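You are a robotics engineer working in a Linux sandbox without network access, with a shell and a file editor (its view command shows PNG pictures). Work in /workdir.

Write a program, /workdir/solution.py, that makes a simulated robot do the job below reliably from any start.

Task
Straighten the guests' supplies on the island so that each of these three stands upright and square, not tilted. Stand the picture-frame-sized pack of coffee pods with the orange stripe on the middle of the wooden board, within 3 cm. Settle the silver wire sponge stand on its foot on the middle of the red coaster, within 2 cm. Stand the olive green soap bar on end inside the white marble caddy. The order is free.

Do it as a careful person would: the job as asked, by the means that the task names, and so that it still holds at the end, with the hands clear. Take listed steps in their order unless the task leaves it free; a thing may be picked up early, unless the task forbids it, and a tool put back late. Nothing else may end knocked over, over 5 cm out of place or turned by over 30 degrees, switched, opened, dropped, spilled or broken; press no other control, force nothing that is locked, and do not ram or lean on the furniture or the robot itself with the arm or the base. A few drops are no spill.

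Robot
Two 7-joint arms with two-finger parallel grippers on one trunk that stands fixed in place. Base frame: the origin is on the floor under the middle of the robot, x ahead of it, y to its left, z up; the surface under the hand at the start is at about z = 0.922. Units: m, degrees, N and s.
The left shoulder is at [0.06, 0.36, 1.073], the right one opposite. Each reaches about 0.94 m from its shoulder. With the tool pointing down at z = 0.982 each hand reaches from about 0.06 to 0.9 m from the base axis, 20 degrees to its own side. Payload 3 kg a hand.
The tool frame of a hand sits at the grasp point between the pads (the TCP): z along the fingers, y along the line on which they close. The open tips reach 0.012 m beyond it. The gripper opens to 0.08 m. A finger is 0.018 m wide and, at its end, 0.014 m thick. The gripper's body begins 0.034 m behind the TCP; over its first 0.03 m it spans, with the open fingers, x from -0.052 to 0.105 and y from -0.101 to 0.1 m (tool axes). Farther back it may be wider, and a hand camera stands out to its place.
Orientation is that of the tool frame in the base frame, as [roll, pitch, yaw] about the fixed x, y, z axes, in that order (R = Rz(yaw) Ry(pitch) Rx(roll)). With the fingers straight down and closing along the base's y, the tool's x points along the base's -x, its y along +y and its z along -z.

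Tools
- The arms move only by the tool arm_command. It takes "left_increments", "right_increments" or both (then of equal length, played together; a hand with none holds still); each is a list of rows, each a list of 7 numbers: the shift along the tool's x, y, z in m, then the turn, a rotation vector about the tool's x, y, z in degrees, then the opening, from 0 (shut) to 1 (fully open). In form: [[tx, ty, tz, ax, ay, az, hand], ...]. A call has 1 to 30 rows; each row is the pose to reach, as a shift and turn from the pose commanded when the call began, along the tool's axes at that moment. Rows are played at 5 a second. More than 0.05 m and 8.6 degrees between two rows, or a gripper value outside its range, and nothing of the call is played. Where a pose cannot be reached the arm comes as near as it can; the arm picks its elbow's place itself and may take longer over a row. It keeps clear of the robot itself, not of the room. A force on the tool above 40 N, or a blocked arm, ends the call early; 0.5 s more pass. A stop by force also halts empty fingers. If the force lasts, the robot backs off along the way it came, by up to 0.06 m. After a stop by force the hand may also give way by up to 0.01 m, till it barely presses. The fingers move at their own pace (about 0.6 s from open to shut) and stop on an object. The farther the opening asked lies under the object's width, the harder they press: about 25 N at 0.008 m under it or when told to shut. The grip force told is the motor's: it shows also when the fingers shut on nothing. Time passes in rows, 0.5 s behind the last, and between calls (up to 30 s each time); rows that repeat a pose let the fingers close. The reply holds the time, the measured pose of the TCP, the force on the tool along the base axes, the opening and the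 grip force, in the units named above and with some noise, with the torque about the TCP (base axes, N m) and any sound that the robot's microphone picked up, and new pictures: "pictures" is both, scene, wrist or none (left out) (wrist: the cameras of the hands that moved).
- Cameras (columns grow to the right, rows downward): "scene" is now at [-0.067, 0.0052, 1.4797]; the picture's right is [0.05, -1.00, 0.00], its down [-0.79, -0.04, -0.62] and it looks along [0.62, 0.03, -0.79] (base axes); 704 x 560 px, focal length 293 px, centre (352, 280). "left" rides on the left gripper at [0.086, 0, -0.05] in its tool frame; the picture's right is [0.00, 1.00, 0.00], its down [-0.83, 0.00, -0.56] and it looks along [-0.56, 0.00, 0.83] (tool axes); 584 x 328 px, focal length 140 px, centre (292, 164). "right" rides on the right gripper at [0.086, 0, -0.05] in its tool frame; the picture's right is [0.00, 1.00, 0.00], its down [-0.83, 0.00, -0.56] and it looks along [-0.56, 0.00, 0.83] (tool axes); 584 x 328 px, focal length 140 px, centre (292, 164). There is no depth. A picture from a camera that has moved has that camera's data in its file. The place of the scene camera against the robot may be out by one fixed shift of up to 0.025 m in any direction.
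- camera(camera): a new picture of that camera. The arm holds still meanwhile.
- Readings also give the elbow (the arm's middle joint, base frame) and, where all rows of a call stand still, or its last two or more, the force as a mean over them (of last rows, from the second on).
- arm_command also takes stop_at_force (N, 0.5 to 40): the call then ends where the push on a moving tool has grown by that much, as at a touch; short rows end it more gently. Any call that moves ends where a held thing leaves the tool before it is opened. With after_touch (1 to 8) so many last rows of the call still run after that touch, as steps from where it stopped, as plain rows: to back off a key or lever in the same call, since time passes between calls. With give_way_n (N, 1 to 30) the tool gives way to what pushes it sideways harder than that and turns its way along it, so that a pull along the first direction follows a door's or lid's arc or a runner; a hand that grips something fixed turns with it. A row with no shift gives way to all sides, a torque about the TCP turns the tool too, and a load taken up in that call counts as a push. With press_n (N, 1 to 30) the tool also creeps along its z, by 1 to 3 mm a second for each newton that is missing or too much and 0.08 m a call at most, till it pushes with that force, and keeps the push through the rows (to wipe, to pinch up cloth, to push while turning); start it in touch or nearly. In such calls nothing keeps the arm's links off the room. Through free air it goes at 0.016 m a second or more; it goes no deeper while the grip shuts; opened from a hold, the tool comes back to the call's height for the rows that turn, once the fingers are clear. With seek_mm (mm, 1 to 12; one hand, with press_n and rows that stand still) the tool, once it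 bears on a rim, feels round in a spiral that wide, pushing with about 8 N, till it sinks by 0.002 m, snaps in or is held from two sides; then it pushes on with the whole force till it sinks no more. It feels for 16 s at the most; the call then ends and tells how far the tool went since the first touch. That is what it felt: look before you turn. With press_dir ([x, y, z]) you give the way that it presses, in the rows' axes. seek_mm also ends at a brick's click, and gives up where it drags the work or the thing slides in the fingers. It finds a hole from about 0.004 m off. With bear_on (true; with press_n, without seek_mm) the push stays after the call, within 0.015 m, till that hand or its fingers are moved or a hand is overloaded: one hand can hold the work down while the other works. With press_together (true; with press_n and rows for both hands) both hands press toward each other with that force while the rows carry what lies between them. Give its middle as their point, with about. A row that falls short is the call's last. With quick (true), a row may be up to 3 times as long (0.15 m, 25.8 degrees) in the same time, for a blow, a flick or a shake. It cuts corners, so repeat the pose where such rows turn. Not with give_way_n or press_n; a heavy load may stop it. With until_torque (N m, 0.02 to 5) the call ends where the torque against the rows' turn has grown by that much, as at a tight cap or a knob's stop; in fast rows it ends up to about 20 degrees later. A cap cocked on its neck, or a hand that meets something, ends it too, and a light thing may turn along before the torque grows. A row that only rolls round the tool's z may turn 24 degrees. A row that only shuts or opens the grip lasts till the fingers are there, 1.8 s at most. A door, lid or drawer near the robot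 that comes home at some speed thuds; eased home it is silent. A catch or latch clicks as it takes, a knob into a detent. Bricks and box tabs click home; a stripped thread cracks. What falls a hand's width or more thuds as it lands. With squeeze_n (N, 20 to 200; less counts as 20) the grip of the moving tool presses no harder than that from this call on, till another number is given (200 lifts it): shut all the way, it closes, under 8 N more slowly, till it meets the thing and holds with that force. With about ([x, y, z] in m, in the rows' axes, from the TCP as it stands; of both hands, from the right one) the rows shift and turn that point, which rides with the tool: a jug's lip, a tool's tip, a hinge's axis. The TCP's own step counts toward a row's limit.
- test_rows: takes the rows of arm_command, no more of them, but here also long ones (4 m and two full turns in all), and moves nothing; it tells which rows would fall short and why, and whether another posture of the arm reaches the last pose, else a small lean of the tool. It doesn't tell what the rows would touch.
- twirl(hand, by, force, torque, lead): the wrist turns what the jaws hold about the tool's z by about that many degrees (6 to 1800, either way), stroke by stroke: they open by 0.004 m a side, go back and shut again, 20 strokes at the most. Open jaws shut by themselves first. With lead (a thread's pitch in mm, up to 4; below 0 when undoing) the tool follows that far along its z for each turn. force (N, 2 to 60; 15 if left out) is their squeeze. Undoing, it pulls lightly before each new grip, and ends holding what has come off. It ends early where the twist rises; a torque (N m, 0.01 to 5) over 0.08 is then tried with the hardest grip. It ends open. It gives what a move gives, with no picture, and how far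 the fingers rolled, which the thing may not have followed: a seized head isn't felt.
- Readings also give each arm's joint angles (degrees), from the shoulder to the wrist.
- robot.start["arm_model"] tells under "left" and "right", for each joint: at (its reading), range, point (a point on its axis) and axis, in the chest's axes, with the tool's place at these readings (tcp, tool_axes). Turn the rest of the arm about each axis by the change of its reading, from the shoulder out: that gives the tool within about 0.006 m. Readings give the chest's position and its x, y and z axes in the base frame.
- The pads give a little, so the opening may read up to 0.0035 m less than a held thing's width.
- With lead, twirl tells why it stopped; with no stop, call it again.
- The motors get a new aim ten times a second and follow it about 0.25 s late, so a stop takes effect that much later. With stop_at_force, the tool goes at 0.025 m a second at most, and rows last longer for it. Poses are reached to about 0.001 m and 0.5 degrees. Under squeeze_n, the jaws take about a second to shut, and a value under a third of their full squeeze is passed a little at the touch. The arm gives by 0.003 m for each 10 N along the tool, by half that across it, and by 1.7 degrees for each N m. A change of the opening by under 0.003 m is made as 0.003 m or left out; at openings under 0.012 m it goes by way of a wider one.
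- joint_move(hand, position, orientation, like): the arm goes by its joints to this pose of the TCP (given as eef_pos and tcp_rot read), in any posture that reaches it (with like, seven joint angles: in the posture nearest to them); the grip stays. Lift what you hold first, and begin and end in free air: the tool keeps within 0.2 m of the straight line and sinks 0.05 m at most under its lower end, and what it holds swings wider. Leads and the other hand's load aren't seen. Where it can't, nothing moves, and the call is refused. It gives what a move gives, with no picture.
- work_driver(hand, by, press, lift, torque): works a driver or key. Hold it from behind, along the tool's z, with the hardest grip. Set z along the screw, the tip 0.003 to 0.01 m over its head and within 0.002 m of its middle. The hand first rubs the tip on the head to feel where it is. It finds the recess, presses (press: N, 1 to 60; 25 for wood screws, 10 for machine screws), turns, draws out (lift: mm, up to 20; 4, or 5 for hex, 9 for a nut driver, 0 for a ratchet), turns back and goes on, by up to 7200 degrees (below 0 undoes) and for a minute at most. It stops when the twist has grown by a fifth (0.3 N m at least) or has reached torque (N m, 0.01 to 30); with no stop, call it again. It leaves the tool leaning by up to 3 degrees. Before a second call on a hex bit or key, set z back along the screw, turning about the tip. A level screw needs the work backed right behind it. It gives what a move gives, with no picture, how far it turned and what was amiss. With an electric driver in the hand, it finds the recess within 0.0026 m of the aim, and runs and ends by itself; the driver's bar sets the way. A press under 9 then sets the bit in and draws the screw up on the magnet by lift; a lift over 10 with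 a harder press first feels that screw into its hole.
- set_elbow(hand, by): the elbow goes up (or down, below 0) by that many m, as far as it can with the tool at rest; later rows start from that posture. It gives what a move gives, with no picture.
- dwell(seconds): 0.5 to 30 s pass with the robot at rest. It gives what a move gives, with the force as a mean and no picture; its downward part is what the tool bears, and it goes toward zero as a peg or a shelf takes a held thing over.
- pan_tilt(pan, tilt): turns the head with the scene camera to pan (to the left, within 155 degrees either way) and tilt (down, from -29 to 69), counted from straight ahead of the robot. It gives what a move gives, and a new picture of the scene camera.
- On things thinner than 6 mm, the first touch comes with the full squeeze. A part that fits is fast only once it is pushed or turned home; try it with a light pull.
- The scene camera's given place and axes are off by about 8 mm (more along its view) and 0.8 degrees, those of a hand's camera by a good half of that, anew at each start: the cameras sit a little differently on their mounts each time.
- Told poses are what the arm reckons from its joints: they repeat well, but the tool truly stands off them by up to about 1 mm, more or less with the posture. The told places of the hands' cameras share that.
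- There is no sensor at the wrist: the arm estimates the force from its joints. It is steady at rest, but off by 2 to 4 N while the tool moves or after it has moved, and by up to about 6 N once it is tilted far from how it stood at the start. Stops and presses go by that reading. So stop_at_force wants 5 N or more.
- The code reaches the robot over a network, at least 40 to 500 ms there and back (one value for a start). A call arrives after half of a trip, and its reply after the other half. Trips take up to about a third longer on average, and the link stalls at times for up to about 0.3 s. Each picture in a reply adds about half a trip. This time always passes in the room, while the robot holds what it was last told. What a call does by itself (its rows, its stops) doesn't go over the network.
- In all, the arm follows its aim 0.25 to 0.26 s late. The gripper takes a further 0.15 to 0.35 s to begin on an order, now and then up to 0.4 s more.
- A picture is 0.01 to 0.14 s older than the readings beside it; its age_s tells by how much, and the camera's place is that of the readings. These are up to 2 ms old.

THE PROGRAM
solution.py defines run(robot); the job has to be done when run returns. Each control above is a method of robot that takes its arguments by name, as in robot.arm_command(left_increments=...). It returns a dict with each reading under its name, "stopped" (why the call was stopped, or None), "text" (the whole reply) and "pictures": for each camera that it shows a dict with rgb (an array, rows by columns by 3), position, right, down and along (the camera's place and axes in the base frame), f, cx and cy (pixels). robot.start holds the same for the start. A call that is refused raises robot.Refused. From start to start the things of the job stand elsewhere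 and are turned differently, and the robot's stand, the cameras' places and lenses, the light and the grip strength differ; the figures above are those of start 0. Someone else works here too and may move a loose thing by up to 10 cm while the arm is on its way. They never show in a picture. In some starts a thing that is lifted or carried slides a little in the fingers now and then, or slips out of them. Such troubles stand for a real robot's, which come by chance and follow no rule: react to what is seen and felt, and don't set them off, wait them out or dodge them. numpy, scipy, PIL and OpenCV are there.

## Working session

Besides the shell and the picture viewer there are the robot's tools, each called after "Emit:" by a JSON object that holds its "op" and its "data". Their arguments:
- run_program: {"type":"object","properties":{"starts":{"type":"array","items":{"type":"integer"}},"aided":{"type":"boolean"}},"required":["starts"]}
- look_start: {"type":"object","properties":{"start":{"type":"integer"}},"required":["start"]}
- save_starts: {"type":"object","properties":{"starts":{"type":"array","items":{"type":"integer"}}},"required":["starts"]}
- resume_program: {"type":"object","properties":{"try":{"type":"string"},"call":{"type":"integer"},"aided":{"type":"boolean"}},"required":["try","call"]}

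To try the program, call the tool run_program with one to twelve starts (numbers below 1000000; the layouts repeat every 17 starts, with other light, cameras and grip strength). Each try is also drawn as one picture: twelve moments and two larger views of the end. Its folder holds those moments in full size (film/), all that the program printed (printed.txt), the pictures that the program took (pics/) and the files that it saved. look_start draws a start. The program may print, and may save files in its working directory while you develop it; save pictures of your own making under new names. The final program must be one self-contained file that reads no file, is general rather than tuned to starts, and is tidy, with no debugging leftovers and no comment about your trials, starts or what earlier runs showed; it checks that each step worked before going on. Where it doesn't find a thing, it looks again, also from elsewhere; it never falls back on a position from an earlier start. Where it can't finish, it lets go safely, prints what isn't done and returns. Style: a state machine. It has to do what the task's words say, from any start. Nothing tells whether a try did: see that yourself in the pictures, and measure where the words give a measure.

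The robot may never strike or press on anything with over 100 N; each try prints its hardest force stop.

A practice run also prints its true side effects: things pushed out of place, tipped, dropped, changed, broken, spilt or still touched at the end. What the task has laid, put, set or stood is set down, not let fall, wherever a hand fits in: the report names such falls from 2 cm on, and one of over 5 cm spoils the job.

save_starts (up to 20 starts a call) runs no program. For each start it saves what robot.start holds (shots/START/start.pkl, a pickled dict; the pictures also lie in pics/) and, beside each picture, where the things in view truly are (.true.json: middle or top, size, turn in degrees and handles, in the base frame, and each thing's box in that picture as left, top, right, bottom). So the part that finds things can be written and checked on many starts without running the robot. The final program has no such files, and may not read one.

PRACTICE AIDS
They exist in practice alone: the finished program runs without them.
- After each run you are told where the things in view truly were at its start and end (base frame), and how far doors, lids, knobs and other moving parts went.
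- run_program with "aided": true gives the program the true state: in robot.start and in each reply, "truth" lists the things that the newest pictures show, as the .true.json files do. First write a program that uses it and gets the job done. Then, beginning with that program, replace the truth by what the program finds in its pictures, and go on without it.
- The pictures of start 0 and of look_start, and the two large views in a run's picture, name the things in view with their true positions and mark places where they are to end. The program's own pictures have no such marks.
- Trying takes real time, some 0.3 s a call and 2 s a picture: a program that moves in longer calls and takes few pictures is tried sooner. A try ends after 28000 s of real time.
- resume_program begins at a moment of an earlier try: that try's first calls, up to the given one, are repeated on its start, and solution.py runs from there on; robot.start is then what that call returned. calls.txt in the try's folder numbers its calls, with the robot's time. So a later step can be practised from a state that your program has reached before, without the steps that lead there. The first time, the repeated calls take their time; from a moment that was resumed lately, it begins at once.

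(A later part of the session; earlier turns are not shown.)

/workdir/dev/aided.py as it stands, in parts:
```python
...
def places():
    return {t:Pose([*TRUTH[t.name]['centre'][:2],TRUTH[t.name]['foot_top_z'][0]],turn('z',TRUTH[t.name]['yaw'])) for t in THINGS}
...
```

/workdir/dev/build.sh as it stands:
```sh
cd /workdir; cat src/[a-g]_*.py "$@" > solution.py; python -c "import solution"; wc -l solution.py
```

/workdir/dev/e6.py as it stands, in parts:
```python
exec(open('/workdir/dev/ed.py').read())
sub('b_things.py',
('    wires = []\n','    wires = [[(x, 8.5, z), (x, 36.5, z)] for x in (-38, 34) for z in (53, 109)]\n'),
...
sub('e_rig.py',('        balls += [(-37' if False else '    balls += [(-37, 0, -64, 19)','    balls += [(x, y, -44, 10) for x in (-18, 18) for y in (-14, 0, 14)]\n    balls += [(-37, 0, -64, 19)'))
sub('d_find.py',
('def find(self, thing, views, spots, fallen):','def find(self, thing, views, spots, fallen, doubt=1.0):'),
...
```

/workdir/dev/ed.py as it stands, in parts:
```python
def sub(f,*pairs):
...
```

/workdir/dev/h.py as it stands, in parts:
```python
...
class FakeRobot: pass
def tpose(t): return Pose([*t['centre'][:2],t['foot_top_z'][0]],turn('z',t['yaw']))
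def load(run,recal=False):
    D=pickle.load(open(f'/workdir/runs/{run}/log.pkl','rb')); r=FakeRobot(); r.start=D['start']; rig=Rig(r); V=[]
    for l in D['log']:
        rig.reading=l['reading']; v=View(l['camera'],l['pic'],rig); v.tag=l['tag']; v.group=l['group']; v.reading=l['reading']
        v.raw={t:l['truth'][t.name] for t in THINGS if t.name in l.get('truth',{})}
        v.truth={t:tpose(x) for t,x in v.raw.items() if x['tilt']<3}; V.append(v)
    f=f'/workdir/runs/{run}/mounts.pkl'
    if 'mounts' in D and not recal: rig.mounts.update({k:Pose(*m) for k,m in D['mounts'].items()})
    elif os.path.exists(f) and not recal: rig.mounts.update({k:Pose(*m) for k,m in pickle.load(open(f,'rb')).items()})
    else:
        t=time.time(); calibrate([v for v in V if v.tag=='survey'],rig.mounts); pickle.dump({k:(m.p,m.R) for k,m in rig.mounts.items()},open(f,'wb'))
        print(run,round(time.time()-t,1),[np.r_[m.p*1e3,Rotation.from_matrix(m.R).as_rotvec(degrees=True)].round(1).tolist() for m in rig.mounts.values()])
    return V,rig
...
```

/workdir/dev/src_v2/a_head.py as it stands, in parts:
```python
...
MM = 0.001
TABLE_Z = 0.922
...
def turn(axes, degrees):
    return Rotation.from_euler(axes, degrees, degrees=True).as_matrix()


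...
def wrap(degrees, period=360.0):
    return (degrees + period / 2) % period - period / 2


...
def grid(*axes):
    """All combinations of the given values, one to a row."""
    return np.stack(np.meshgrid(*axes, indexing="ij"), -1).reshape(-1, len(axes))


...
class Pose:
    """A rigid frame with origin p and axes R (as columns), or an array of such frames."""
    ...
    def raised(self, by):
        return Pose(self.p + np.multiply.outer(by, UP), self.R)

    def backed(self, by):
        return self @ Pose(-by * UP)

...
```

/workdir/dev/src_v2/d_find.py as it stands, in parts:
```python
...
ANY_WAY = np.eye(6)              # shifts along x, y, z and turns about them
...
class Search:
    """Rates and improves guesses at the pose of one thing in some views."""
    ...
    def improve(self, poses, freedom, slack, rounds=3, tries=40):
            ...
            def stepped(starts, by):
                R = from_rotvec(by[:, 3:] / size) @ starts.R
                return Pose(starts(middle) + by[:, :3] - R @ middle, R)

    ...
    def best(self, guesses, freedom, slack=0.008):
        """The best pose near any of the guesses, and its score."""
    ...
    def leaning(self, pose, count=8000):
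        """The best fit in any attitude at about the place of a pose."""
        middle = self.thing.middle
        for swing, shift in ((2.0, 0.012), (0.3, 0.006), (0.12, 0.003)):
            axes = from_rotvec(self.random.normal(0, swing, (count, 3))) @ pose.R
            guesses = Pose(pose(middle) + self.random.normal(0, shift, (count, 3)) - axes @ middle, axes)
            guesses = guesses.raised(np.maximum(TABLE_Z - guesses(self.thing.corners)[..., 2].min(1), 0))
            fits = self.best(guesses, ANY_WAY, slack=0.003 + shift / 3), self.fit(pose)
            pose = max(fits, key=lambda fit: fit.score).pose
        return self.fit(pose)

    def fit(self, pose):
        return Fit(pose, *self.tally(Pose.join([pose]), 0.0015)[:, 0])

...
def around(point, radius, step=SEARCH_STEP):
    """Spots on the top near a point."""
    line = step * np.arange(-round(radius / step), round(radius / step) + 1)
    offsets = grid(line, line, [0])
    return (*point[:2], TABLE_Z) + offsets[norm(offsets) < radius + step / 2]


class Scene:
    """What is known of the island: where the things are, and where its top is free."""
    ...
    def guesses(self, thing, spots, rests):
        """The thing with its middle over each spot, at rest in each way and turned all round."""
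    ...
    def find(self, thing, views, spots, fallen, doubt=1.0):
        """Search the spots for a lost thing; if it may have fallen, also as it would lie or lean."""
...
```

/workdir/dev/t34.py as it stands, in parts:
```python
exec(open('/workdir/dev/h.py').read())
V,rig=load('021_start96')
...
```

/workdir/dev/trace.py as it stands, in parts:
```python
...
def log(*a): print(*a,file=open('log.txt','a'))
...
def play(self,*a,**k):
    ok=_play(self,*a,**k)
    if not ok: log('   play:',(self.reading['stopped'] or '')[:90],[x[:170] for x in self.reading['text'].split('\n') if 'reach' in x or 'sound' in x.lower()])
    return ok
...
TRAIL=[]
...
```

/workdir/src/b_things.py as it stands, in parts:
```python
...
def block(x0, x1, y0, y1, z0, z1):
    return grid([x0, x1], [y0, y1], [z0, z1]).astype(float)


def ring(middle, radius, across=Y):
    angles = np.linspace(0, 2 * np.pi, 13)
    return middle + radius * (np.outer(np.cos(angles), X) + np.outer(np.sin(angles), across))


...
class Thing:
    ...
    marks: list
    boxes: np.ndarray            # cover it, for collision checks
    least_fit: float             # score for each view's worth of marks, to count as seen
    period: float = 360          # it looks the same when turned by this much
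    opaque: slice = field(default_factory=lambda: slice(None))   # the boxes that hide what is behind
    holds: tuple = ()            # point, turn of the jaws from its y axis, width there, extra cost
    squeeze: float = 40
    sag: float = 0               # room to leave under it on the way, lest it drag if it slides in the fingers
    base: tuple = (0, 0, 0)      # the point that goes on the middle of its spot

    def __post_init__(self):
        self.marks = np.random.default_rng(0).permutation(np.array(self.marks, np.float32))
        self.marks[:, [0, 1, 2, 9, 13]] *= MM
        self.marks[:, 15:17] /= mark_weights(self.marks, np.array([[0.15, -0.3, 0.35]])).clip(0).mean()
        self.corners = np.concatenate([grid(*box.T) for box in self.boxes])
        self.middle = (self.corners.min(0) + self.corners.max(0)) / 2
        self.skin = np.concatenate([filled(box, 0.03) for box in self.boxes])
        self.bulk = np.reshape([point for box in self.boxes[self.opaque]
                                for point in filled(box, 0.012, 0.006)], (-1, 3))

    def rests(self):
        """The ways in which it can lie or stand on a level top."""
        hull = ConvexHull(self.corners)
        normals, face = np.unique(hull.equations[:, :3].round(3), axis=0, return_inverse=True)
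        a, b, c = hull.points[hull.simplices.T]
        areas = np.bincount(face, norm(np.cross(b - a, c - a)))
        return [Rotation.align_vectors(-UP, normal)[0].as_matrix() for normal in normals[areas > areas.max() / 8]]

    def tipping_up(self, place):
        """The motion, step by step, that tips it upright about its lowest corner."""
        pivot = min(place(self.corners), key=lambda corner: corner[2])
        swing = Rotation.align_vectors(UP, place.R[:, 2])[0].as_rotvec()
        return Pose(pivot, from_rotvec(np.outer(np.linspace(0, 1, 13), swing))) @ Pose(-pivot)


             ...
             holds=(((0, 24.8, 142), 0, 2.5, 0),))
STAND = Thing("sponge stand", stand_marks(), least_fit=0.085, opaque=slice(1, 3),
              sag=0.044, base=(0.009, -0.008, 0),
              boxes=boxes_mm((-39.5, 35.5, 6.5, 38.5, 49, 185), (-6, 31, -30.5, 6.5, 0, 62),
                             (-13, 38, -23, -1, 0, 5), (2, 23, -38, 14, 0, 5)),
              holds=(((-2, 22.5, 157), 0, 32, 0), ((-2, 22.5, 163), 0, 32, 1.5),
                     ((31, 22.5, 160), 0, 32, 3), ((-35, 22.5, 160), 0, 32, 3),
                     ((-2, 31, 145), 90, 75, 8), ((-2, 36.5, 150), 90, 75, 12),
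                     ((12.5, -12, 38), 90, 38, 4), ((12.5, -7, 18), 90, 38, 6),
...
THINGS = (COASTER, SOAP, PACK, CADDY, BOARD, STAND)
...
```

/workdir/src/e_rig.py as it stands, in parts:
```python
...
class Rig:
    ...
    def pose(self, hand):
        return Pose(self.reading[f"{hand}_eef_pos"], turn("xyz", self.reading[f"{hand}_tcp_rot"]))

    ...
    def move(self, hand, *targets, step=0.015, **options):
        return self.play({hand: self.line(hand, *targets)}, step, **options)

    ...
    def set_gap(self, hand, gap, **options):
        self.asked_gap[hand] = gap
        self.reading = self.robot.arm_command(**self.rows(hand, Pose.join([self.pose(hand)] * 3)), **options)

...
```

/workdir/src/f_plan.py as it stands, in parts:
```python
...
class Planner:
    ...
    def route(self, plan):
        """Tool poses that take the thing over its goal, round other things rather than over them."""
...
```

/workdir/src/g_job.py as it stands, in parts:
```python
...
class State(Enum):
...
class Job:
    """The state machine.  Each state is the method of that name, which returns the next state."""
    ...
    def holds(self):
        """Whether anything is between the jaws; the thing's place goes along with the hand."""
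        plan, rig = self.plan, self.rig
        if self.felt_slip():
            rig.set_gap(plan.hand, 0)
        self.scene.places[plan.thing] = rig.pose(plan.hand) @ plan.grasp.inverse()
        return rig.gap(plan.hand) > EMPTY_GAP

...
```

View /workdir/dev/a.png

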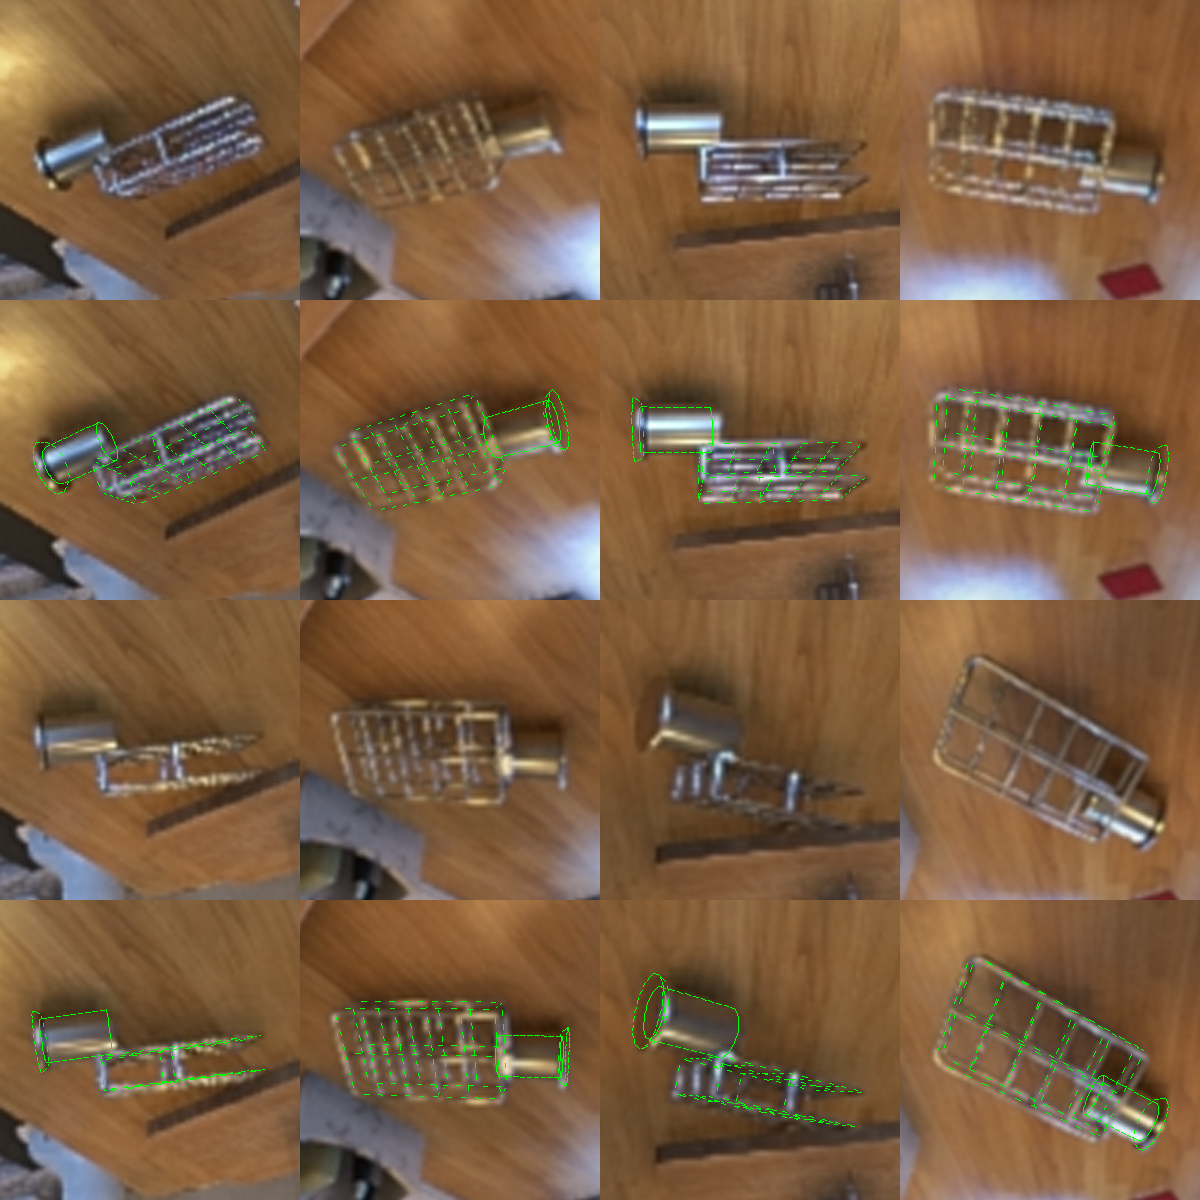

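```bash
cd /workdir && cp -r src dev/src_v3a && python - <<'E'
exec(open('/workdir/dev/ed.py').read())
sub('b_things.py',
("""    base: tuple = (0, 0, 0)      # the point that goes on the middle of its spot
""","""    base: tuple = (0, 0, 0)      # the point that goes on the middle of its spot
    corners: np.ndarray = None   # points that span it; those of its boxes unless given
"""),
("""        self.corners = np.concatenate([grid(*box.T) for box in self.boxes])
""","""        if self.corners is None:
            self.corners = np.concatenate([grid(*box.T) for box in self.boxes])
"""),
("""    def tipping_up(self, place):""",'''    def unsunk(self, poses):
        """The poses, raised where they would reach into the top."""
        return poses.raised(np.maximum(TABLE_Z - poses(self.corners)[..., 2].min(-1), 0))

    def tipping_up(self, place):'''),
("""              sag=0.044, base=(0.009, -0.008, 0),
""","""              sag=0.044, base=(0.009, -0.008, 0),
              corners=MM * np.r_[ring((12.5, -12, 0), 26), ring((12.5, -12, 62), 18.5),
                                 block(-39, 35, 7, 38, 51, 184)],
"""),
("((-2, 31, 145), 90, 75, 8), ((-2, 36.5, 150), 90, 75, 12),","((-2, 31, 109), 90, 75, 8), ((-2, 36.5, 150), 90, 75, 14),"))
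sub('d_find.py',
("return Pose(starts(middle) + by[:, :3] - R @ middle, R)","return self.thing.unsunk(Pose(starts(middle) + by[:, :3] - R @ middle, R))"),
("""            guesses = guesses.raised(np.maximum(TABLE_Z - guesses(self.thing.corners)[..., 2].min(1), 0))
            fits = self.best(guesses, ANY_WAY,""","""            fits = self.best(self.thing.unsunk(guesses), ANY_WAY,"""))
E
cat > dev/t35.py <<'E'
exec(open('/workdir/dev/h.py').read())
roll=lambda R: np.degrees(np.arctan2(R[2,0],R[2,1]))
print(STAND.middle,[(round(roll(r)),round(float(Pose(R=r).tilt))) for r in STAND.rests()])
for run in sys.argv[1:]:
  V,rig=load(run)
  D=pickle.load(open(f'/workdir/runs/{run}/log.pkl','rb'))['log']
  for hi in [i for i in range(1,len(D)) if D[i-1]['tag']=='seek' and D[i-1]['camera']=='scene' and D[i-1]['truth'].get('sponge stand',{'tilt':0})['tilt']>5]:
    vs=V[hi-7:hi]; tr=D[hi-1]['truth']['sponge stand']
    sc=Scene(); sc.places={t:Pose(*D[hi-1]['places'][t.name]) for t in THINGS if t.name in D[hi-1]['places'] and t is not STAND}; sc.lost={STAND:None}
    t=time.time(); sc.find(STAND,vs,around(np.array(tr['centre'])+(.03,.02,0),0.2),True,0.6)
    ext=(tr['foot_top_z'][1]-tr['foot_top_z'][0])*1e3
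    if STAND not in sc.places: print(run,hi,'LOST'); continue
    P=sc.places[STAND]; f=Search(STAND,vs,sc.places).fit(P)
    print(run,hi,'true tilt',tr['tilt'],'ext %.0f'%ext,'| err',((P(STAND.middle)-tr['centre'])*1e3).round(),'ext %.0f roll %.0f tilt %.0f dyaw %.0f score %.2f'%(abs(P.R[2])@(79,77,185),roll(P.R),P.tilt,wrap(np.degrees(np.arctan2(P.R[1,0],P.R[0,0]))-tr['yaw']),f.score),'%.0fs'%(time.time()-t))
E
grep -l "spon([^)]*t[6-9][0-9])" runs/*/log.txt | tr '\n' ' '; python dev/t35.py 022_start96
```

```text
runs/007_start41/log.txt runs/008_start51/log.txt runs/008_start52/log.txt runs/008_start54/log.txt runs/014_start1007/log.txt runs/015_start1007/log.txt runs/021_start96/log.txt runs/022_start96/log.txt [-0.00025  0.       0.092  ] [(90, 90), (48, 90), (45, 91), (24, 97), (0, 107), (0, 0), (-90, 180), (-180, 65), (-180, 90), (-75, 93), (-94, 90), (-90, 91)]
022_start96 88 true tilt 97 ext 101 | err [-3.  2.  1.] ext 104 roll -1 tilt 98 dyaw 0 score 0.89 14s
022_start96 104 true tilt 97 ext 101 | err [-1.  3.  0.] ext 105 roll 4 tilt 97 dyaw -0 score 0.71 13s
022_start96 126 true tilt 97 ext 125 | err [-5. -2. -1.] ext 124 roll 24 tilt 97 dyaw 1 score 0.53 13s
022_start96 145 true tilt 97 ext 125 | err [-5. -1. -1.] ext 124 roll 24 tilt 97 dyaw -0 score 0.50 15s
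022_start96 167 true tilt 97 ext 125 | err [-5. -1. -1.] ext 124 roll 24 tilt 97 dyaw 1 score 0.53 14s
022_start96 192 true tilt 97 ext 126 | err [-4.  0. -1.] ext 124 roll 24 tilt 97 dyaw -2 score 0.78 14s
022_start96 211 true tilt 97 ext 126 | err [-4. -1. -1.] ext 124 roll 24 tilt 97 dyaw 0 score 0.69 14s
022_start96 227 true tilt 91 ext 82 | err [-3.  1. -1.] ext 83 roll -90 tilt 91 dyaw -1 score 0.69 13s
022_start96 240 true tilt 97 ext 126 | err [-2. 15.  3.] ext 110 roll 48 tilt 90 dyaw 11 score 0.50 15s
022_start96 250 true tilt 97 ext 126 | err [-4. -2. -1.] ext 124 roll 24 tilt 97 dyaw -0 score 0.54 15s
```

```bash
cd /workdir && (python dev/t35.py 007_start41 008_start51 008_start52 > dev/o0.txt 2>&1 &  python dev/t35.py 008_start54 014_start1007 021_start96 > dev/o1.txt 2>&1; wait); tail -n +2 dev/o0.txt dev/o1.txt | cut -c1-150
```

```text
==> dev/o0.txt <==
007_start41 65 LOST
007_start41 72 LOST
007_start41 82 LOST
007_start41 89 LOST
007_start41 96 LOST
007_start41 112 LOST
007_start41 119 LOST
008_start51 139 true tilt 64 ext 150 | err [ 1. -1. -1.] ext 148 roll 180 tilt 65 dyaw 0 score 0.76 38s
008_start51 146 true tilt 64 ext 150 | err [ 1.  0. -1.] ext 148 roll 180 tilt 65 dyaw 1 score 0.64 33s
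008_start51 153 true tilt 64 ext 150 | err [ 1. -1. -1.] ext 148 roll 180 tilt 65 dyaw -0 score 0.52 38s
008_start51 160 true tilt 64 ext 150 | err [ 1.  0. -1.] ext 148 roll 180 tilt 65 dyaw -0 score 0.44 26s
008_start52 62 true tilt 64 ext 150 | err [-1. -3. -1.] ext 148 roll 180 tilt 65 dyaw 0 score 0.81 32s

==> dev/o1.txt <==
008_start54 110 true tilt 97 ext 126 | err [-2. -4. -1.] ext 124 roll 24 tilt 97 dyaw 0 score 0.73 40s
008_start54 124 true tilt 97 ext 126 | err [-3. -4. -1.] ext 124 roll 24 tilt 97 dyaw -0 score 0.58 38s
008_start54 131 true tilt 97 ext 126 | err [-1. -3. -1.] ext 124 roll 24 tilt 97 dyaw 0 score 0.41 38s
008_start54 141 true tilt 97 ext 126 | err [-3. -4. -1.] ext 124 roll 24 tilt 97 dyaw 0 score 0.58 40s
008_start54 155 true tilt 97 ext 126 | err [-2. -3. -1.] ext 124 roll 24 tilt 97 dyaw 0 score 0.60 43s
008_start54 162 true tilt 97 ext 126 | err [-2. -4. -1.] ext 124 roll 24 tilt 97 dyaw 0 score 0.39 35s
014_start1007 75 true tilt 64 ext 150 | err [-1. -0. -1.] ext 148 roll 180 tilt 65 dyaw 0 score 0.63 47s
014_start1007 91 true tilt 64 ext 150 | err [-1. -0. -1.] ext 148 roll 180 tilt 65 dyaw -0 score 0.61 40s
014_start1007 113 true tilt 64 ext 150 | err [-1.  1. -1.] ext 148 roll 180 tilt 65 dyaw -0 score 0.71 38s
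021_start96 90 true tilt 97 ext 101 | err [-4.  1. -0.] ext 103 roll -1 tilt 98 dyaw 0 score 0.83 30s
021_start96 106 true tilt 97 ext 101 | err [-2.  2.  2.] ext 103 roll 2 tilt 97 dyaw -0 score 0.70 20s
021_start96 125 true tilt 97 ext 126 | err [-2.  3. -1.] ext 124 roll 24 tilt 97 dyaw -0 score 0.72 20s
021_start96 144 LOST
021_start96 151 LOST
021_start96 158 LOST
```

```bash
cd /workdir && cat dev/only.py && cat > dev/topple.py <<'E'

import os
START=int((os.getcwd()+' start0').split('start')[1].split()[0])
DROPS=[(STAND,(.35,.6)[START//4%2],*[('x',30),('y',-30),('x',-30),('y',30)][START%4])]
_due=Job.is_due
Job.is_due=lambda self,t: t is STAND and _due(self,t)
Job.review=lambda self: setattr(self,'reviewed',True) or State.CHOOSE
Job.finish=lambda self: State.DONE
_carry=Job.carry
def carry(self):
    plan,rig=self.plan,self.rig
    for d in DROPS:
        if d[0] is plan.thing:
            DROPS.remove(d); R=self.route[:max(3,round(d[1]*len(self.route)))]
            rig.play({plan.hand:R},step=.018,degrees=5)
            if not self.holds(): return State.RECOVER
            P=self.scene.places[plan.thing]
            rig.move(plan.hand,(P@Pose(R=turn(d[2],d[3]))@plan.grasp).raised(-.015))
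            T=rig.pose(plan.hand); rig.set_gap(plan.hand,.08)
            rig.move(plan.hand,T.backed(.07))
            rig.set_gap(plan.hand,0); TRAIL.append('!DROP'); log('DROP',d[1:])
            return State.RECOVER
    return _carry(self)
Job.carry=carry
E
sh dev/build.sh dev/trace.py dev/topple.py
```

```text
_due=Job.is_due
Job.is_due=lambda self,t: t is STAND and _due(self,t)
Job.finish=lambda self: State.DONE
_sg=Rig.set_gap
def sg(self,hand,gap,**k):
    _sg(self,hand,gap,**k); log('   gap',gap,self.gap(hand),self.reading[hand+'_force'],self.reading['stopped'])
Rig.set_gap=sg
1617 solution.py
```

Emit:
{"op": "run_program", "data": {"starts": [100,101,104,105,107,108], "aided": true}}

```text
start 100: the program ran to its end; ended at 1075 s after 388 calls; force stops 0; side effects: sponge stand is still touched; picture: runs/023_start100/film.png
truly, at the start (base frame, m): pack of refillable pods middle [0.321, 0.294, 1.004], turned -90.0 degrees; serving board top [0.426, -0.109, 0.944], turned -90.0 degrees; wire sponge stand middle [0.236, -0.062, 1.014], turned -123.0 degrees; silicone coaster middle [0.385, 0.148, 0.924], turned -31.0 degrees; olive soap bar middle [0.582, 0.301, 0.968], turned 101.0 degrees; marble caddy well top [0.596, 0.141, 0.929], turned -90.0 degrees; wooden board middle [0.426, -0.109, 0.933], turned -90.0 degrees; marble caddy middle [0.596, 0.141, 0.985], turned -90.0 degrees; bottle stopper middle [0.579, 0.162, 0.975], turned -96.0 degrees; bottle stopper middle [0.61, 0.193, 0.983], turned -96.0 degrees; sprung end of the grey-tipped tension rod middle [0.3, 0.517, 0.93], slid to -0.0 (shut 0.0, open 0.05); hand towel middle [0.525, 0.649, 0.933], its own corners [[0.436, 0.51, 0.925], [0.444, 0.507, 0.93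], [0.451, 0.509, 0.936], [0.438, 0.525, 0.941]], 26% lying open; hand towel middle [0.739, 0.449, 0.928], its own corners [[0.651, 0.167, 0.925], [0.654, 0.167, 0.931], [0.657, 0.724, 0.931], [0.654, 0.727, 0.925]], 53% lying open; sprung end of the white-tipped tension rod middle [0.542, -0.369, 0.885], slid to -0.0 (shut 0.0, open 0.05)
truly, at the end (base frame, m): pack of refillable pods middle [0.321, 0.294, 1.004], turned -90.0 degrees; serving board top [0.427, -0.109, 0.944], turned -90.0 degrees; wire sponge stand middle [0.158, 0.48, 1.122], turned -116.0 degrees; silicone coaster middle [0.385, 0.148, 0.924], turned -31.0 degrees; olive soap bar middle [0.582, 0.301, 0.968], turned 101.0 degrees; sprung end of the grey-tipped tension rod middle [0.3, 0.517, 0.93], slid to -0.0 (shut 0.0, open 0.05); sprung end of the white-tipped tension rod middle [0.542, -0.369, 0.885], slid to -0.0 (shut 0.0, open 0.05); white-tipped tension rod middle [0.353, -0.369, 0.885], turned 0.0 degrees; wooden board middle [0.427, -0.109, 0.933], turned -90.0 degrees; grey-tipped tension rod middle [0.3, 0.705, 0.93], turned -90.0 degrees
truly, parts that move: sprung end of the grey-tipped tension rod slides from 0 (shut) to 50 (open) mm: -0 at the start, -0 to -0 on the way, -0 at the end; sprung end of the white-tipped tension rod slides from 0 (shut) to 50 (open) mm: -0 at the start, -0 to -0 on the way, -0 at the end; right island drawer slides from 0 (shut) to 300 (open) mm: 0 at the start, 0 to 0 on the way, 0 at the end; left island drawer slides from 0 (shut) to 300 (open) mm: 0 at the start, 0 to 0 on the way, 0 at the end
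 sp!DROPH!abaH!abaH!abaH!abaH!abaH!abaH!abaH!abaH!abaH!abaH!abaH!abaH!abaH!abaH!abaH!abaH!abaH!abaH!abaH!abaH!abaH!abaH!abaH!abaH!abaH!aba??sp0 spM

start 101: the program ran to its end; ended at 134 s after 75 calls; force stops 0; side effects: none; picture: runs/023_start101/film.png
truly, at the start (base frame, m): pack of refillable pods middle [0.44, 0.073, 1.004], turned -90.0 degrees; serving board top [0.411, -0.236, 0.944], turned 28.0 degrees; wire sponge stand middle [0.355, 0.024, 1.014], turned 3.0 degrees; silicone coaster middle [0.244, 0.195, 0.924], turned 173.0 degrees; olive soap bar middle [0.61, 0.225, 0.968], turned -76.0 degrees; marble caddy well top [0.597, 0.041, 0.929], turned -90.0 degrees; marble caddy middle [0.597, 0.041, 0.985], turned -90.0 degrees; bottle stopper middle [0.58, 0.062, 0.975], turned -96.0 degrees; bottle stopper middle [0.611, 0.093, 0.983], turned -96.0 degrees; wooden board middle [0.411, -0.236, 0.933], turned 28.0 degrees; hand towel middle [0.739, 0.349, 0.928], its own corners [[0.651, 0.067, 0.925], [0.654, 0.067, 0.931], [0.657, 0.624, 0.931], [0.655, 0.626, 0.925]], 53% lying open; hand towel middle [0.525, 0.548, 0.933], its own corners [[0.437, 0.41, 0.925], [0.444, 0.407, 0.93], [0.451, 0.409, 0.936], [0.438, 0.425, 0.941]], 26% lying open; sprung end of the grey-tipped tension rod middle [0.3, 0.417, 0.93], slid to -0.0 (shut 0.0, open 0.05)
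truly, at the end (base frame, m): pack of refillable pods middle [0.44, 0.073, 1.004], turned -90.0 degrees; serving board top [0.411, -0.236, 0.944], turned 28.0 degrees; wire sponge stand middle [0.255, 0.204, 1.019], turned -97.0 degrees; silicone coaster middle [0.244, 0.195, 0.924], turned 173.0 degrees; olive soap bar middle [0.61, 0.225, 0.968], turned -76.0 degrees; wooden board middle [0.411, -0.236, 0.933], turned 28.0 degrees; sprung end of the grey-tipped tension rod middle [0.3, 0.417, 0.93], slid to -0.0 (shut 0.0, open 0.05); sprung end of the white-tipped tension rod middle [0.542, -0.469, 0.885], slid to -0.0 (shut 0.0, open 0.05); white-tipped tension rod middle [0.353, -0.469, 0.885], turned 0.0 degrees; bottle stopper middle [0.58, 0.062, 0.975], turned -96.0 degrees; bottle stopper middle [0.611, 0.093, 0.983], turned -96.0 degrees; marble caddy middle [0.597, 0.041, 0.985], turned -90.0 degrees
truly, parts that move: sprung end of the grey-tipped tension rod slides from 0 (shut) to 50 (open) mm: -0 at the start, -0 to -0 on the way, -0 at the end; sprung end of the white-tipped tension rod slides from 0 (shut) to 50 (open) mm: -0 at the start, -0 to -0 on the way, -0 at the end; right island drawer slides from 0 (shut) to 300 (open) mm: 0 at the start, 0 to 0 on the way, 0 at the end; left island drawer slides from 0 (shut) to 300 (open) mm: 0 at the start, 0 to 0 on the way, 0 at the end
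 sp!DROP?sp8 sp

start 104: the program ran to its end; ended at 145 s after 77 calls; force stops 0; side effects: none; picture: runs/023_start104/film.png
truly, at the start (base frame, m): pack of refillable pods middle [0.49, 0.071, 1.004], turned -90.0 degrees; serving board top [0.426, -0.209, 0.944], turned -90.0 degrees; wire sponge stand middle [0.236, -0.187, 1.014], turned -132.0 degrees; silicone coaster middle [0.37, 0.06, 0.924], turned -35.0 degrees; olive soap bar middle [0.187, 0.18, 0.968], turned -96.0 degrees; marble caddy well top [0.597, 0.041, 0.929], turned -90.0 degrees; wooden board middle [0.426, -0.209, 0.933], turned -90.0 degrees; bottle stopper middle [0.611, 0.093, 0.983], turned -96.0 degrees; bottle stopper middle [0.58, 0.062, 0.975], turned -96.0 degrees; hand towel middle [0.739, 0.349, 0.928], its own corners [[0.651, 0.067, 0.925], [0.654, 0.067, 0.931], [0.657, 0.624, 0.931], [0.655, 0.626, 0.925]], 53% lying open; marble caddy middle [0.597, 0.041, 0.985], turned -90.0 degrees; hand towel middle [0.525, 0.548, 0.933], its own corners [[0.437, 0.41, 0.925], [0.444, 0.407, 0.93], [0.451, 0.409, 0.936], [0.438, 0.425, 0.941]], 26% lying open; sprung end of the grey-tipped tension rod middle [0.3, 0.417, 0.93], slid to -0.0 (shut 0.0, open 0.05); sprung end of the white-tipped tension rod middle [0.542, -0.469, 0.885], slid to -0.0 (shut 0.0, open 0.05); white-tipped tension rod middle [0.353, -0.469, 0.885], turned 0.0 degrees
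truly, at the end (base frame, m): pack of refillable pods middle [0.49, 0.071, 1.004], turned -90.0 degrees; serving board top [0.426, -0.209, 0.944], turned -90.0 degrees; wire sponge stand middle [0.375, 0.047, 1.019], turned 144.0 degrees; silicone coaster middle [0.37, 0.06, 0.924], turned -35.0 degrees; olive soap bar middle [0.187, 0.18, 0.968], turned -96.0 degrees; bottle stopper middle [0.58, 0.062, 0.975], turned -96.0 degrees; marble caddy middle [0.597, 0.041, 0.985], turned -90.0 degrees; bottle stopper middle [0.611, 0.093, 0.983], turned -96.0 degrees; sprung end of the grey-tipped tension rod middle [0.3, 0.417, 0.93], slid to -0.0 (shut 0.0, open 0.05); hand towel middle [0.525, 0.548, 0.933], its own corners [[0.437, 0.41, 0.925], [0.444, 0.407, 0.93], [0.451, 0.409, 0.936], [0.438, 0.425, 0.941]], 26% lying open; wooden board middle [0.426, -0.209, 0.933], turned -90.0 degrees; grey-tipped tension rod middle [0.3, 0.605, 0.93], turned -90.0 degrees; right island drawer middle [0.331, -0.071, 0.784], slid to 0.0 (shut 0.0, open 0.3); hand towel middle [0.739, 0.349, 0.928], its own corners [[0.651, 0.067, 0.925], [0.654, 0.067, 0.931], [0.657, 0.624, 0.931], [0.655, 0.626, 0.925]], 53% lying open
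truly, parts that move: sprung end of the grey-tipped tension rod slides from 0 (shut) to 50 (open) mm: -0 at the start, -0 to -0 on the way, -0 at the end; sprung end of the white-tipped tension rod slides from 0 (shut) to 50 (open) mm: -0 at the start, -0 to -0 on the way, -0 at the end; right island drawer slides from 0 (shut) to 300 (open) mm: 0 at the start, 0 to 0 on the way, 0 at the end
 sp!DROP?sp40 sp

start 105: the program ran to its end; ended at 242 s after 124 calls; force stops 0; side effects: none; picture: runs/023_start105/film.png
truly, at the start (base frame, m): pack of refillable pods middle [0.474, 0.159, 1.004], turned -90.0 degrees; serving board top [0.481, -0.258, 0.944], turned -175.0 degrees; wire sponge stand middle [0.27, 0.075, 1.014], turned 39.0 degrees; silicone coaster middle [0.28, 0.251, 0.924], turned 85.0 degrees; olive soap bar middle [0.581, 0.372, 0.968], turned 171.0 degrees; marble caddy well top [0.597, 0.091, 0.929], turned -90.0 degrees; marble caddy middle [0.597, 0.091, 0.985], turned -90.0 degrees; bottle stopper middle [0.58, 0.112, 0.975], turned -96.0 degrees; sprung end of the grey-tipped tension rod middle [0.3, 0.467, 0.93], slid to -0.0 (shut 0.0, open 0.05); bottle stopper middle [0.611, 0.143, 0.983], turned -96.0 degrees; wooden board middle [0.481, -0.258, 0.933], turned -175.0 degrees; hand towel middle [0.525, 0.598, 0.933], its own corners [[0.437, 0.46, 0.925], [0.444, 0.457, 0.93], [0.451, 0.459, 0.936], [0.438, 0.475, 0.941]], 26% lying open; hand towel middle [0.739, 0.399, 0.928], its own corners [[0.651, 0.117, 0.925], [0.654, 0.117, 0.931], [0.657, 0.674, 0.931], [0.655, 0.676, 0.925]], 53% lying open; grey-tipped tension rod middle [0.3, 0.655, 0.93], turned -90.0 degrees
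truly, at the end (base frame, m): pack of refillable pods middle [0.474, 0.159, 1.004], turned -90.0 degrees; serving board top [0.481, -0.258, 0.944], turned -175.0 degrees; wire sponge stand middle [0.27, 0.262, 1.019], turned -5.0 degrees; silicone coaster middle [0.281, 0.253, 0.924], turned 86.0 degrees; olive soap bar middle [0.581, 0.372, 0.968], turned 171.0 degrees; sprung end of the grey-tipped tension rod middle [0.3, 0.467, 0.93], slid to -0.0 (shut 0.0, open 0.05); wooden board middle [0.481, -0.258, 0.933], turned -175.0 degrees; bottle stopper middle [0.58, 0.112, 0.975], turned -96.0 degrees; right island drawer middle [0.331, -0.021, 0.784], slid to 0.0 (shut 0.0, open 0.3); bottle stopper middle [0.611, 0.143, 0.983], turned -96.0 degrees; marble caddy middle [0.597, 0.091, 0.985], turned -90.0 degrees; sprung end of the white-tipped tension rod middle [0.542, -0.419, 0.885], slid to -0.0 (shut 0.0, open 0.05); white-tipped tension rod middle [0.353, -0.419, 0.885], turned 0.0 degrees; left island drawer middle [0.331, 0.538, 0.784], slid to 0.0 (shut 0.0, open 0.3)
truly, parts that move: sprung end of the grey-tipped tension rod slides from 0 (shut) to 50 (open) mm: -0 at the start, -0 to -0 on the way, -0 at the end; sprung end of the white-tipped tension rod slides from 0 (shut) to 50 (open) mm: -0 at the start, -0 to -0 on the way, -0 at the end; right island drawer slides from 0 (shut) to 300 (open) mm: 0 at the start, 0 to 0 on the way, 0 at the end; left island drawer slides from 0 (shut) to 300 (open) mm: 0 at the start, 0 to 0 on the way, 0 at the end
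 sp!DROP?sp0 sp!car?sp65 sp!app?sp65 sp

start 107: the program ran to its end; ended at 395 s after 197 calls; force stops 0; side effects: sponge stand tipped; picture: runs/023_start107/film.png
truly, at the start (base frame, m): pack of refillable pods middle [0.295, 0.176, 1.004], turned -90.0 degrees; serving board top [0.476, -0.209, 0.944], turned -90.0 degrees; wire sponge stand middle [0.267, -0.165, 1.014], turned 67.0 degrees; silicone coaster middle [0.265, 0.045, 0.924], turned 144.0 degrees; olive soap bar middle [0.491, 0.362, 0.968], turned -151.0 degrees; marble caddy well top [0.647, 0.041, 0.929], turned -90.0 degrees; wooden board middle [0.476, -0.209, 0.933], turned -90.0 degrees; sprung end of the grey-tipped tension rod middle [0.35, 0.417, 0.93], slid to -0.0 (shut 0.0, open 0.05); bottle stopper middle [0.661, 0.093, 0.983], turned -96.0 degrees; bottle stopper middle [0.63, 0.062, 0.975], turned -96.0 degrees; marble caddy middle [0.647, 0.041, 0.985], turned -90.0 degrees; sprung end of the white-tipped tension rod middle [0.592, -0.469, 0.885], slid to -0.0 (shut 0.0, open 0.05); hand towel middle [0.575, 0.548, 0.933], its own corners [[0.487, 0.41, 0.925], [0.494, 0.407, 0.93], [0.501, 0.409, 0.936], [0.488, 0.425, 0.941]], 26% lying open; white-tipped tension rod middle [0.403, -0.469, 0.885], turned 0.0 degrees
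truly, at the end (base frame, m): pack of refillable pods middle [0.286, 0.319, 1.004], turned -35.0 degrees; serving board top [0.476, -0.209, 0.944], turned -90.0 degrees; wire sponge stand middle [0.605, 0.62, 0.958], turned -172.0 degrees; silicone coaster middle [0.265, 0.045, 0.924], turned 144.0 degrees; olive soap bar middle [0.496, 0.364, 0.968], turned -155.0 degrees; bottle stopper middle [0.661, 0.093, 0.983], turned -96.0 degrees; bottle stopper middle [0.63, 0.062, 0.975], turned -96.0 degrees; marble caddy middle [0.647, 0.041, 0.985], turned -90.0 degrees; grey-tipped tension rod middle [0.35, 0.605, 0.93], turned -90.0 degrees; sprung end of the grey-tipped tension rod middle [0.35, 0.417, 0.93], slid to -0.0 (shut 0.0, open 0.05); hand towel middle [0.575, 0.549, 0.933], its own corners [[0.487, 0.41, 0.925], [0.494, 0.407, 0.93], [0.5, 0.409, 0.936], [0.488, 0.428, 0.941]], 26% lying open; hand towel middle [0.789, 0.349, 0.928], its own corners [[0.701, 0.067, 0.925], [0.704, 0.067, 0.931], [0.707, 0.624, 0.931], [0.705, 0.626, 0.925]], 53% lying open; left island drawer middle [0.381, 0.488, 0.784], slid to 0.0 (shut 0.0, open 0.3)
truly, parts that move: sprung end of the grey-tipped tension rod slides from 0 (shut) to 50 (open) mm: -0 at the start, -0 to -0 on the way, -0 at the end; sprung end of the white-tipped tension rod slides from 0 (shut) to 50 (open) mm: -0 at the start, -0 to -0 on the way, -0 at the end; right island drawer slides from 0 (shut) to 300 (open) mm: 0 at the start, 0 to 0 on the way, 0 at the end; left island drawer slides from 0 (shut) to 300 (open) mm: 0 at the start, 0 to 0 on the way, 0 at the end
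 sp!DROPH!abaH!abaH!abaH!abaH!abaH!abaH!abaH!abaH!abaH!abaH!abaH!abaH!abaH!abaH!abaH!aba?sp100

start 108: the program ran to its end; ended at 155 s after 87 calls; force stops 0; side effects: none; picture: runs/023_start108/film.png
truly, at the start (base frame, m): pack of refillable pods middle [0.48, 0.255, 1.004], turned -90.0 degrees; serving board top [0.484, -0.187, 0.944], turned -84.0 degrees; wire sponge stand middle [0.247, -0.15, 1.014], turned -175.0 degrees; silicone coaster middle [0.312, 0.076, 0.924], turned 103.0 degrees; olive soap bar middle [0.352, 0.326, 0.968], turned 101.0 degrees; marble caddy well top [0.596, 0.091, 0.929], turned -90.0 degrees; wooden board middle [0.484, -0.187, 0.933], turned -84.0 degrees; marble caddy middle [0.596, 0.091, 0.985], turned -90.0 degrees; sprung end of the grey-tipped tension rod middle [0.3, 0.467, 0.93], slid to -0.0 (shut 0.0, open 0.05); bottle stopper middle [0.579, 0.112, 0.975], turned -96.0 degrees; bottle stopper middle [0.61, 0.143, 0.983], turned -96.0 degrees; hand towel middle [0.525, 0.599, 0.933], its own corners [[0.436, 0.46, 0.925], [0.444, 0.457, 0.93], [0.451, 0.459, 0.936], [0.438, 0.475, 0.941]], 26% lying open; hand towel middle [0.739, 0.399, 0.928], its own corners [[0.651, 0.117, 0.925], [0.654, 0.117, 0.931], [0.657, 0.674, 0.931], [0.654, 0.677, 0.925]], 53% lying open; grey-tipped tension rod middle [0.3, 0.655, 0.93], turned -90.0 degrees
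truly, at the end (base frame, m): pack of refillable pods middle [0.48, 0.255, 1.004], turned -90.0 degrees; serving board top [0.484, -0.187, 0.944], turned -84.0 degrees; wire sponge stand middle [0.305, 0.066, 1.019], turned 103.0 degrees; silicone coaster middle [0.312, 0.076, 0.924], turned 103.0 degrees; olive soap bar middle [0.352, 0.326, 0.968], turned 101.0 degrees; bottle stopper middle [0.579, 0.112, 0.975], turned -96.0 degrees; right island drawer middle [0.331, -0.021, 0.784], slid to 0.0 (shut 0.0, open 0.3); marble caddy middle [0.596, 0.091, 0.985], turned -90.0 degrees; bottle stopper middle [0.61, 0.143, 0.983], turned -96.0 degrees; wooden board middle [0.484, -0.187, 0.933], turned -84.0 degrees; white-tipped tension rod middle [0.353, -0.419, 0.885], turned 0.0 degrees; sprung end of the white-tipped tension rod middle [0.542, -0.419, 0.885], slid to -0.0 (shut 0.0, open 0.05); sprung end of the grey-tipped tension rod middle [0.3, 0.467, 0.93], slid to -0.0 (shut 0.0, open 0.05)
truly, parts that move: sprung end of the grey-tipped tension rod slides from 0 (shut) to 50 (open) mm: -0 at the start, -0 to -0 on the way, -0 at the end; sprung end of the white-tipped tension rod slides from 0 (shut) to 50 (open) mm: -0 at the start, -0 to -0 on the way, -0 at the end; right island drawer slides from 0 (shut) to 300 (open) mm: 0 at the start, 0 to 0 on the way, 0 at the end; left island drawer slides from 0 (shut) to 300 (open) mm: 0 at the start, 0 to 0 on the way, 0 at the end
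 sp!DROP?sp65?so0 sp
```

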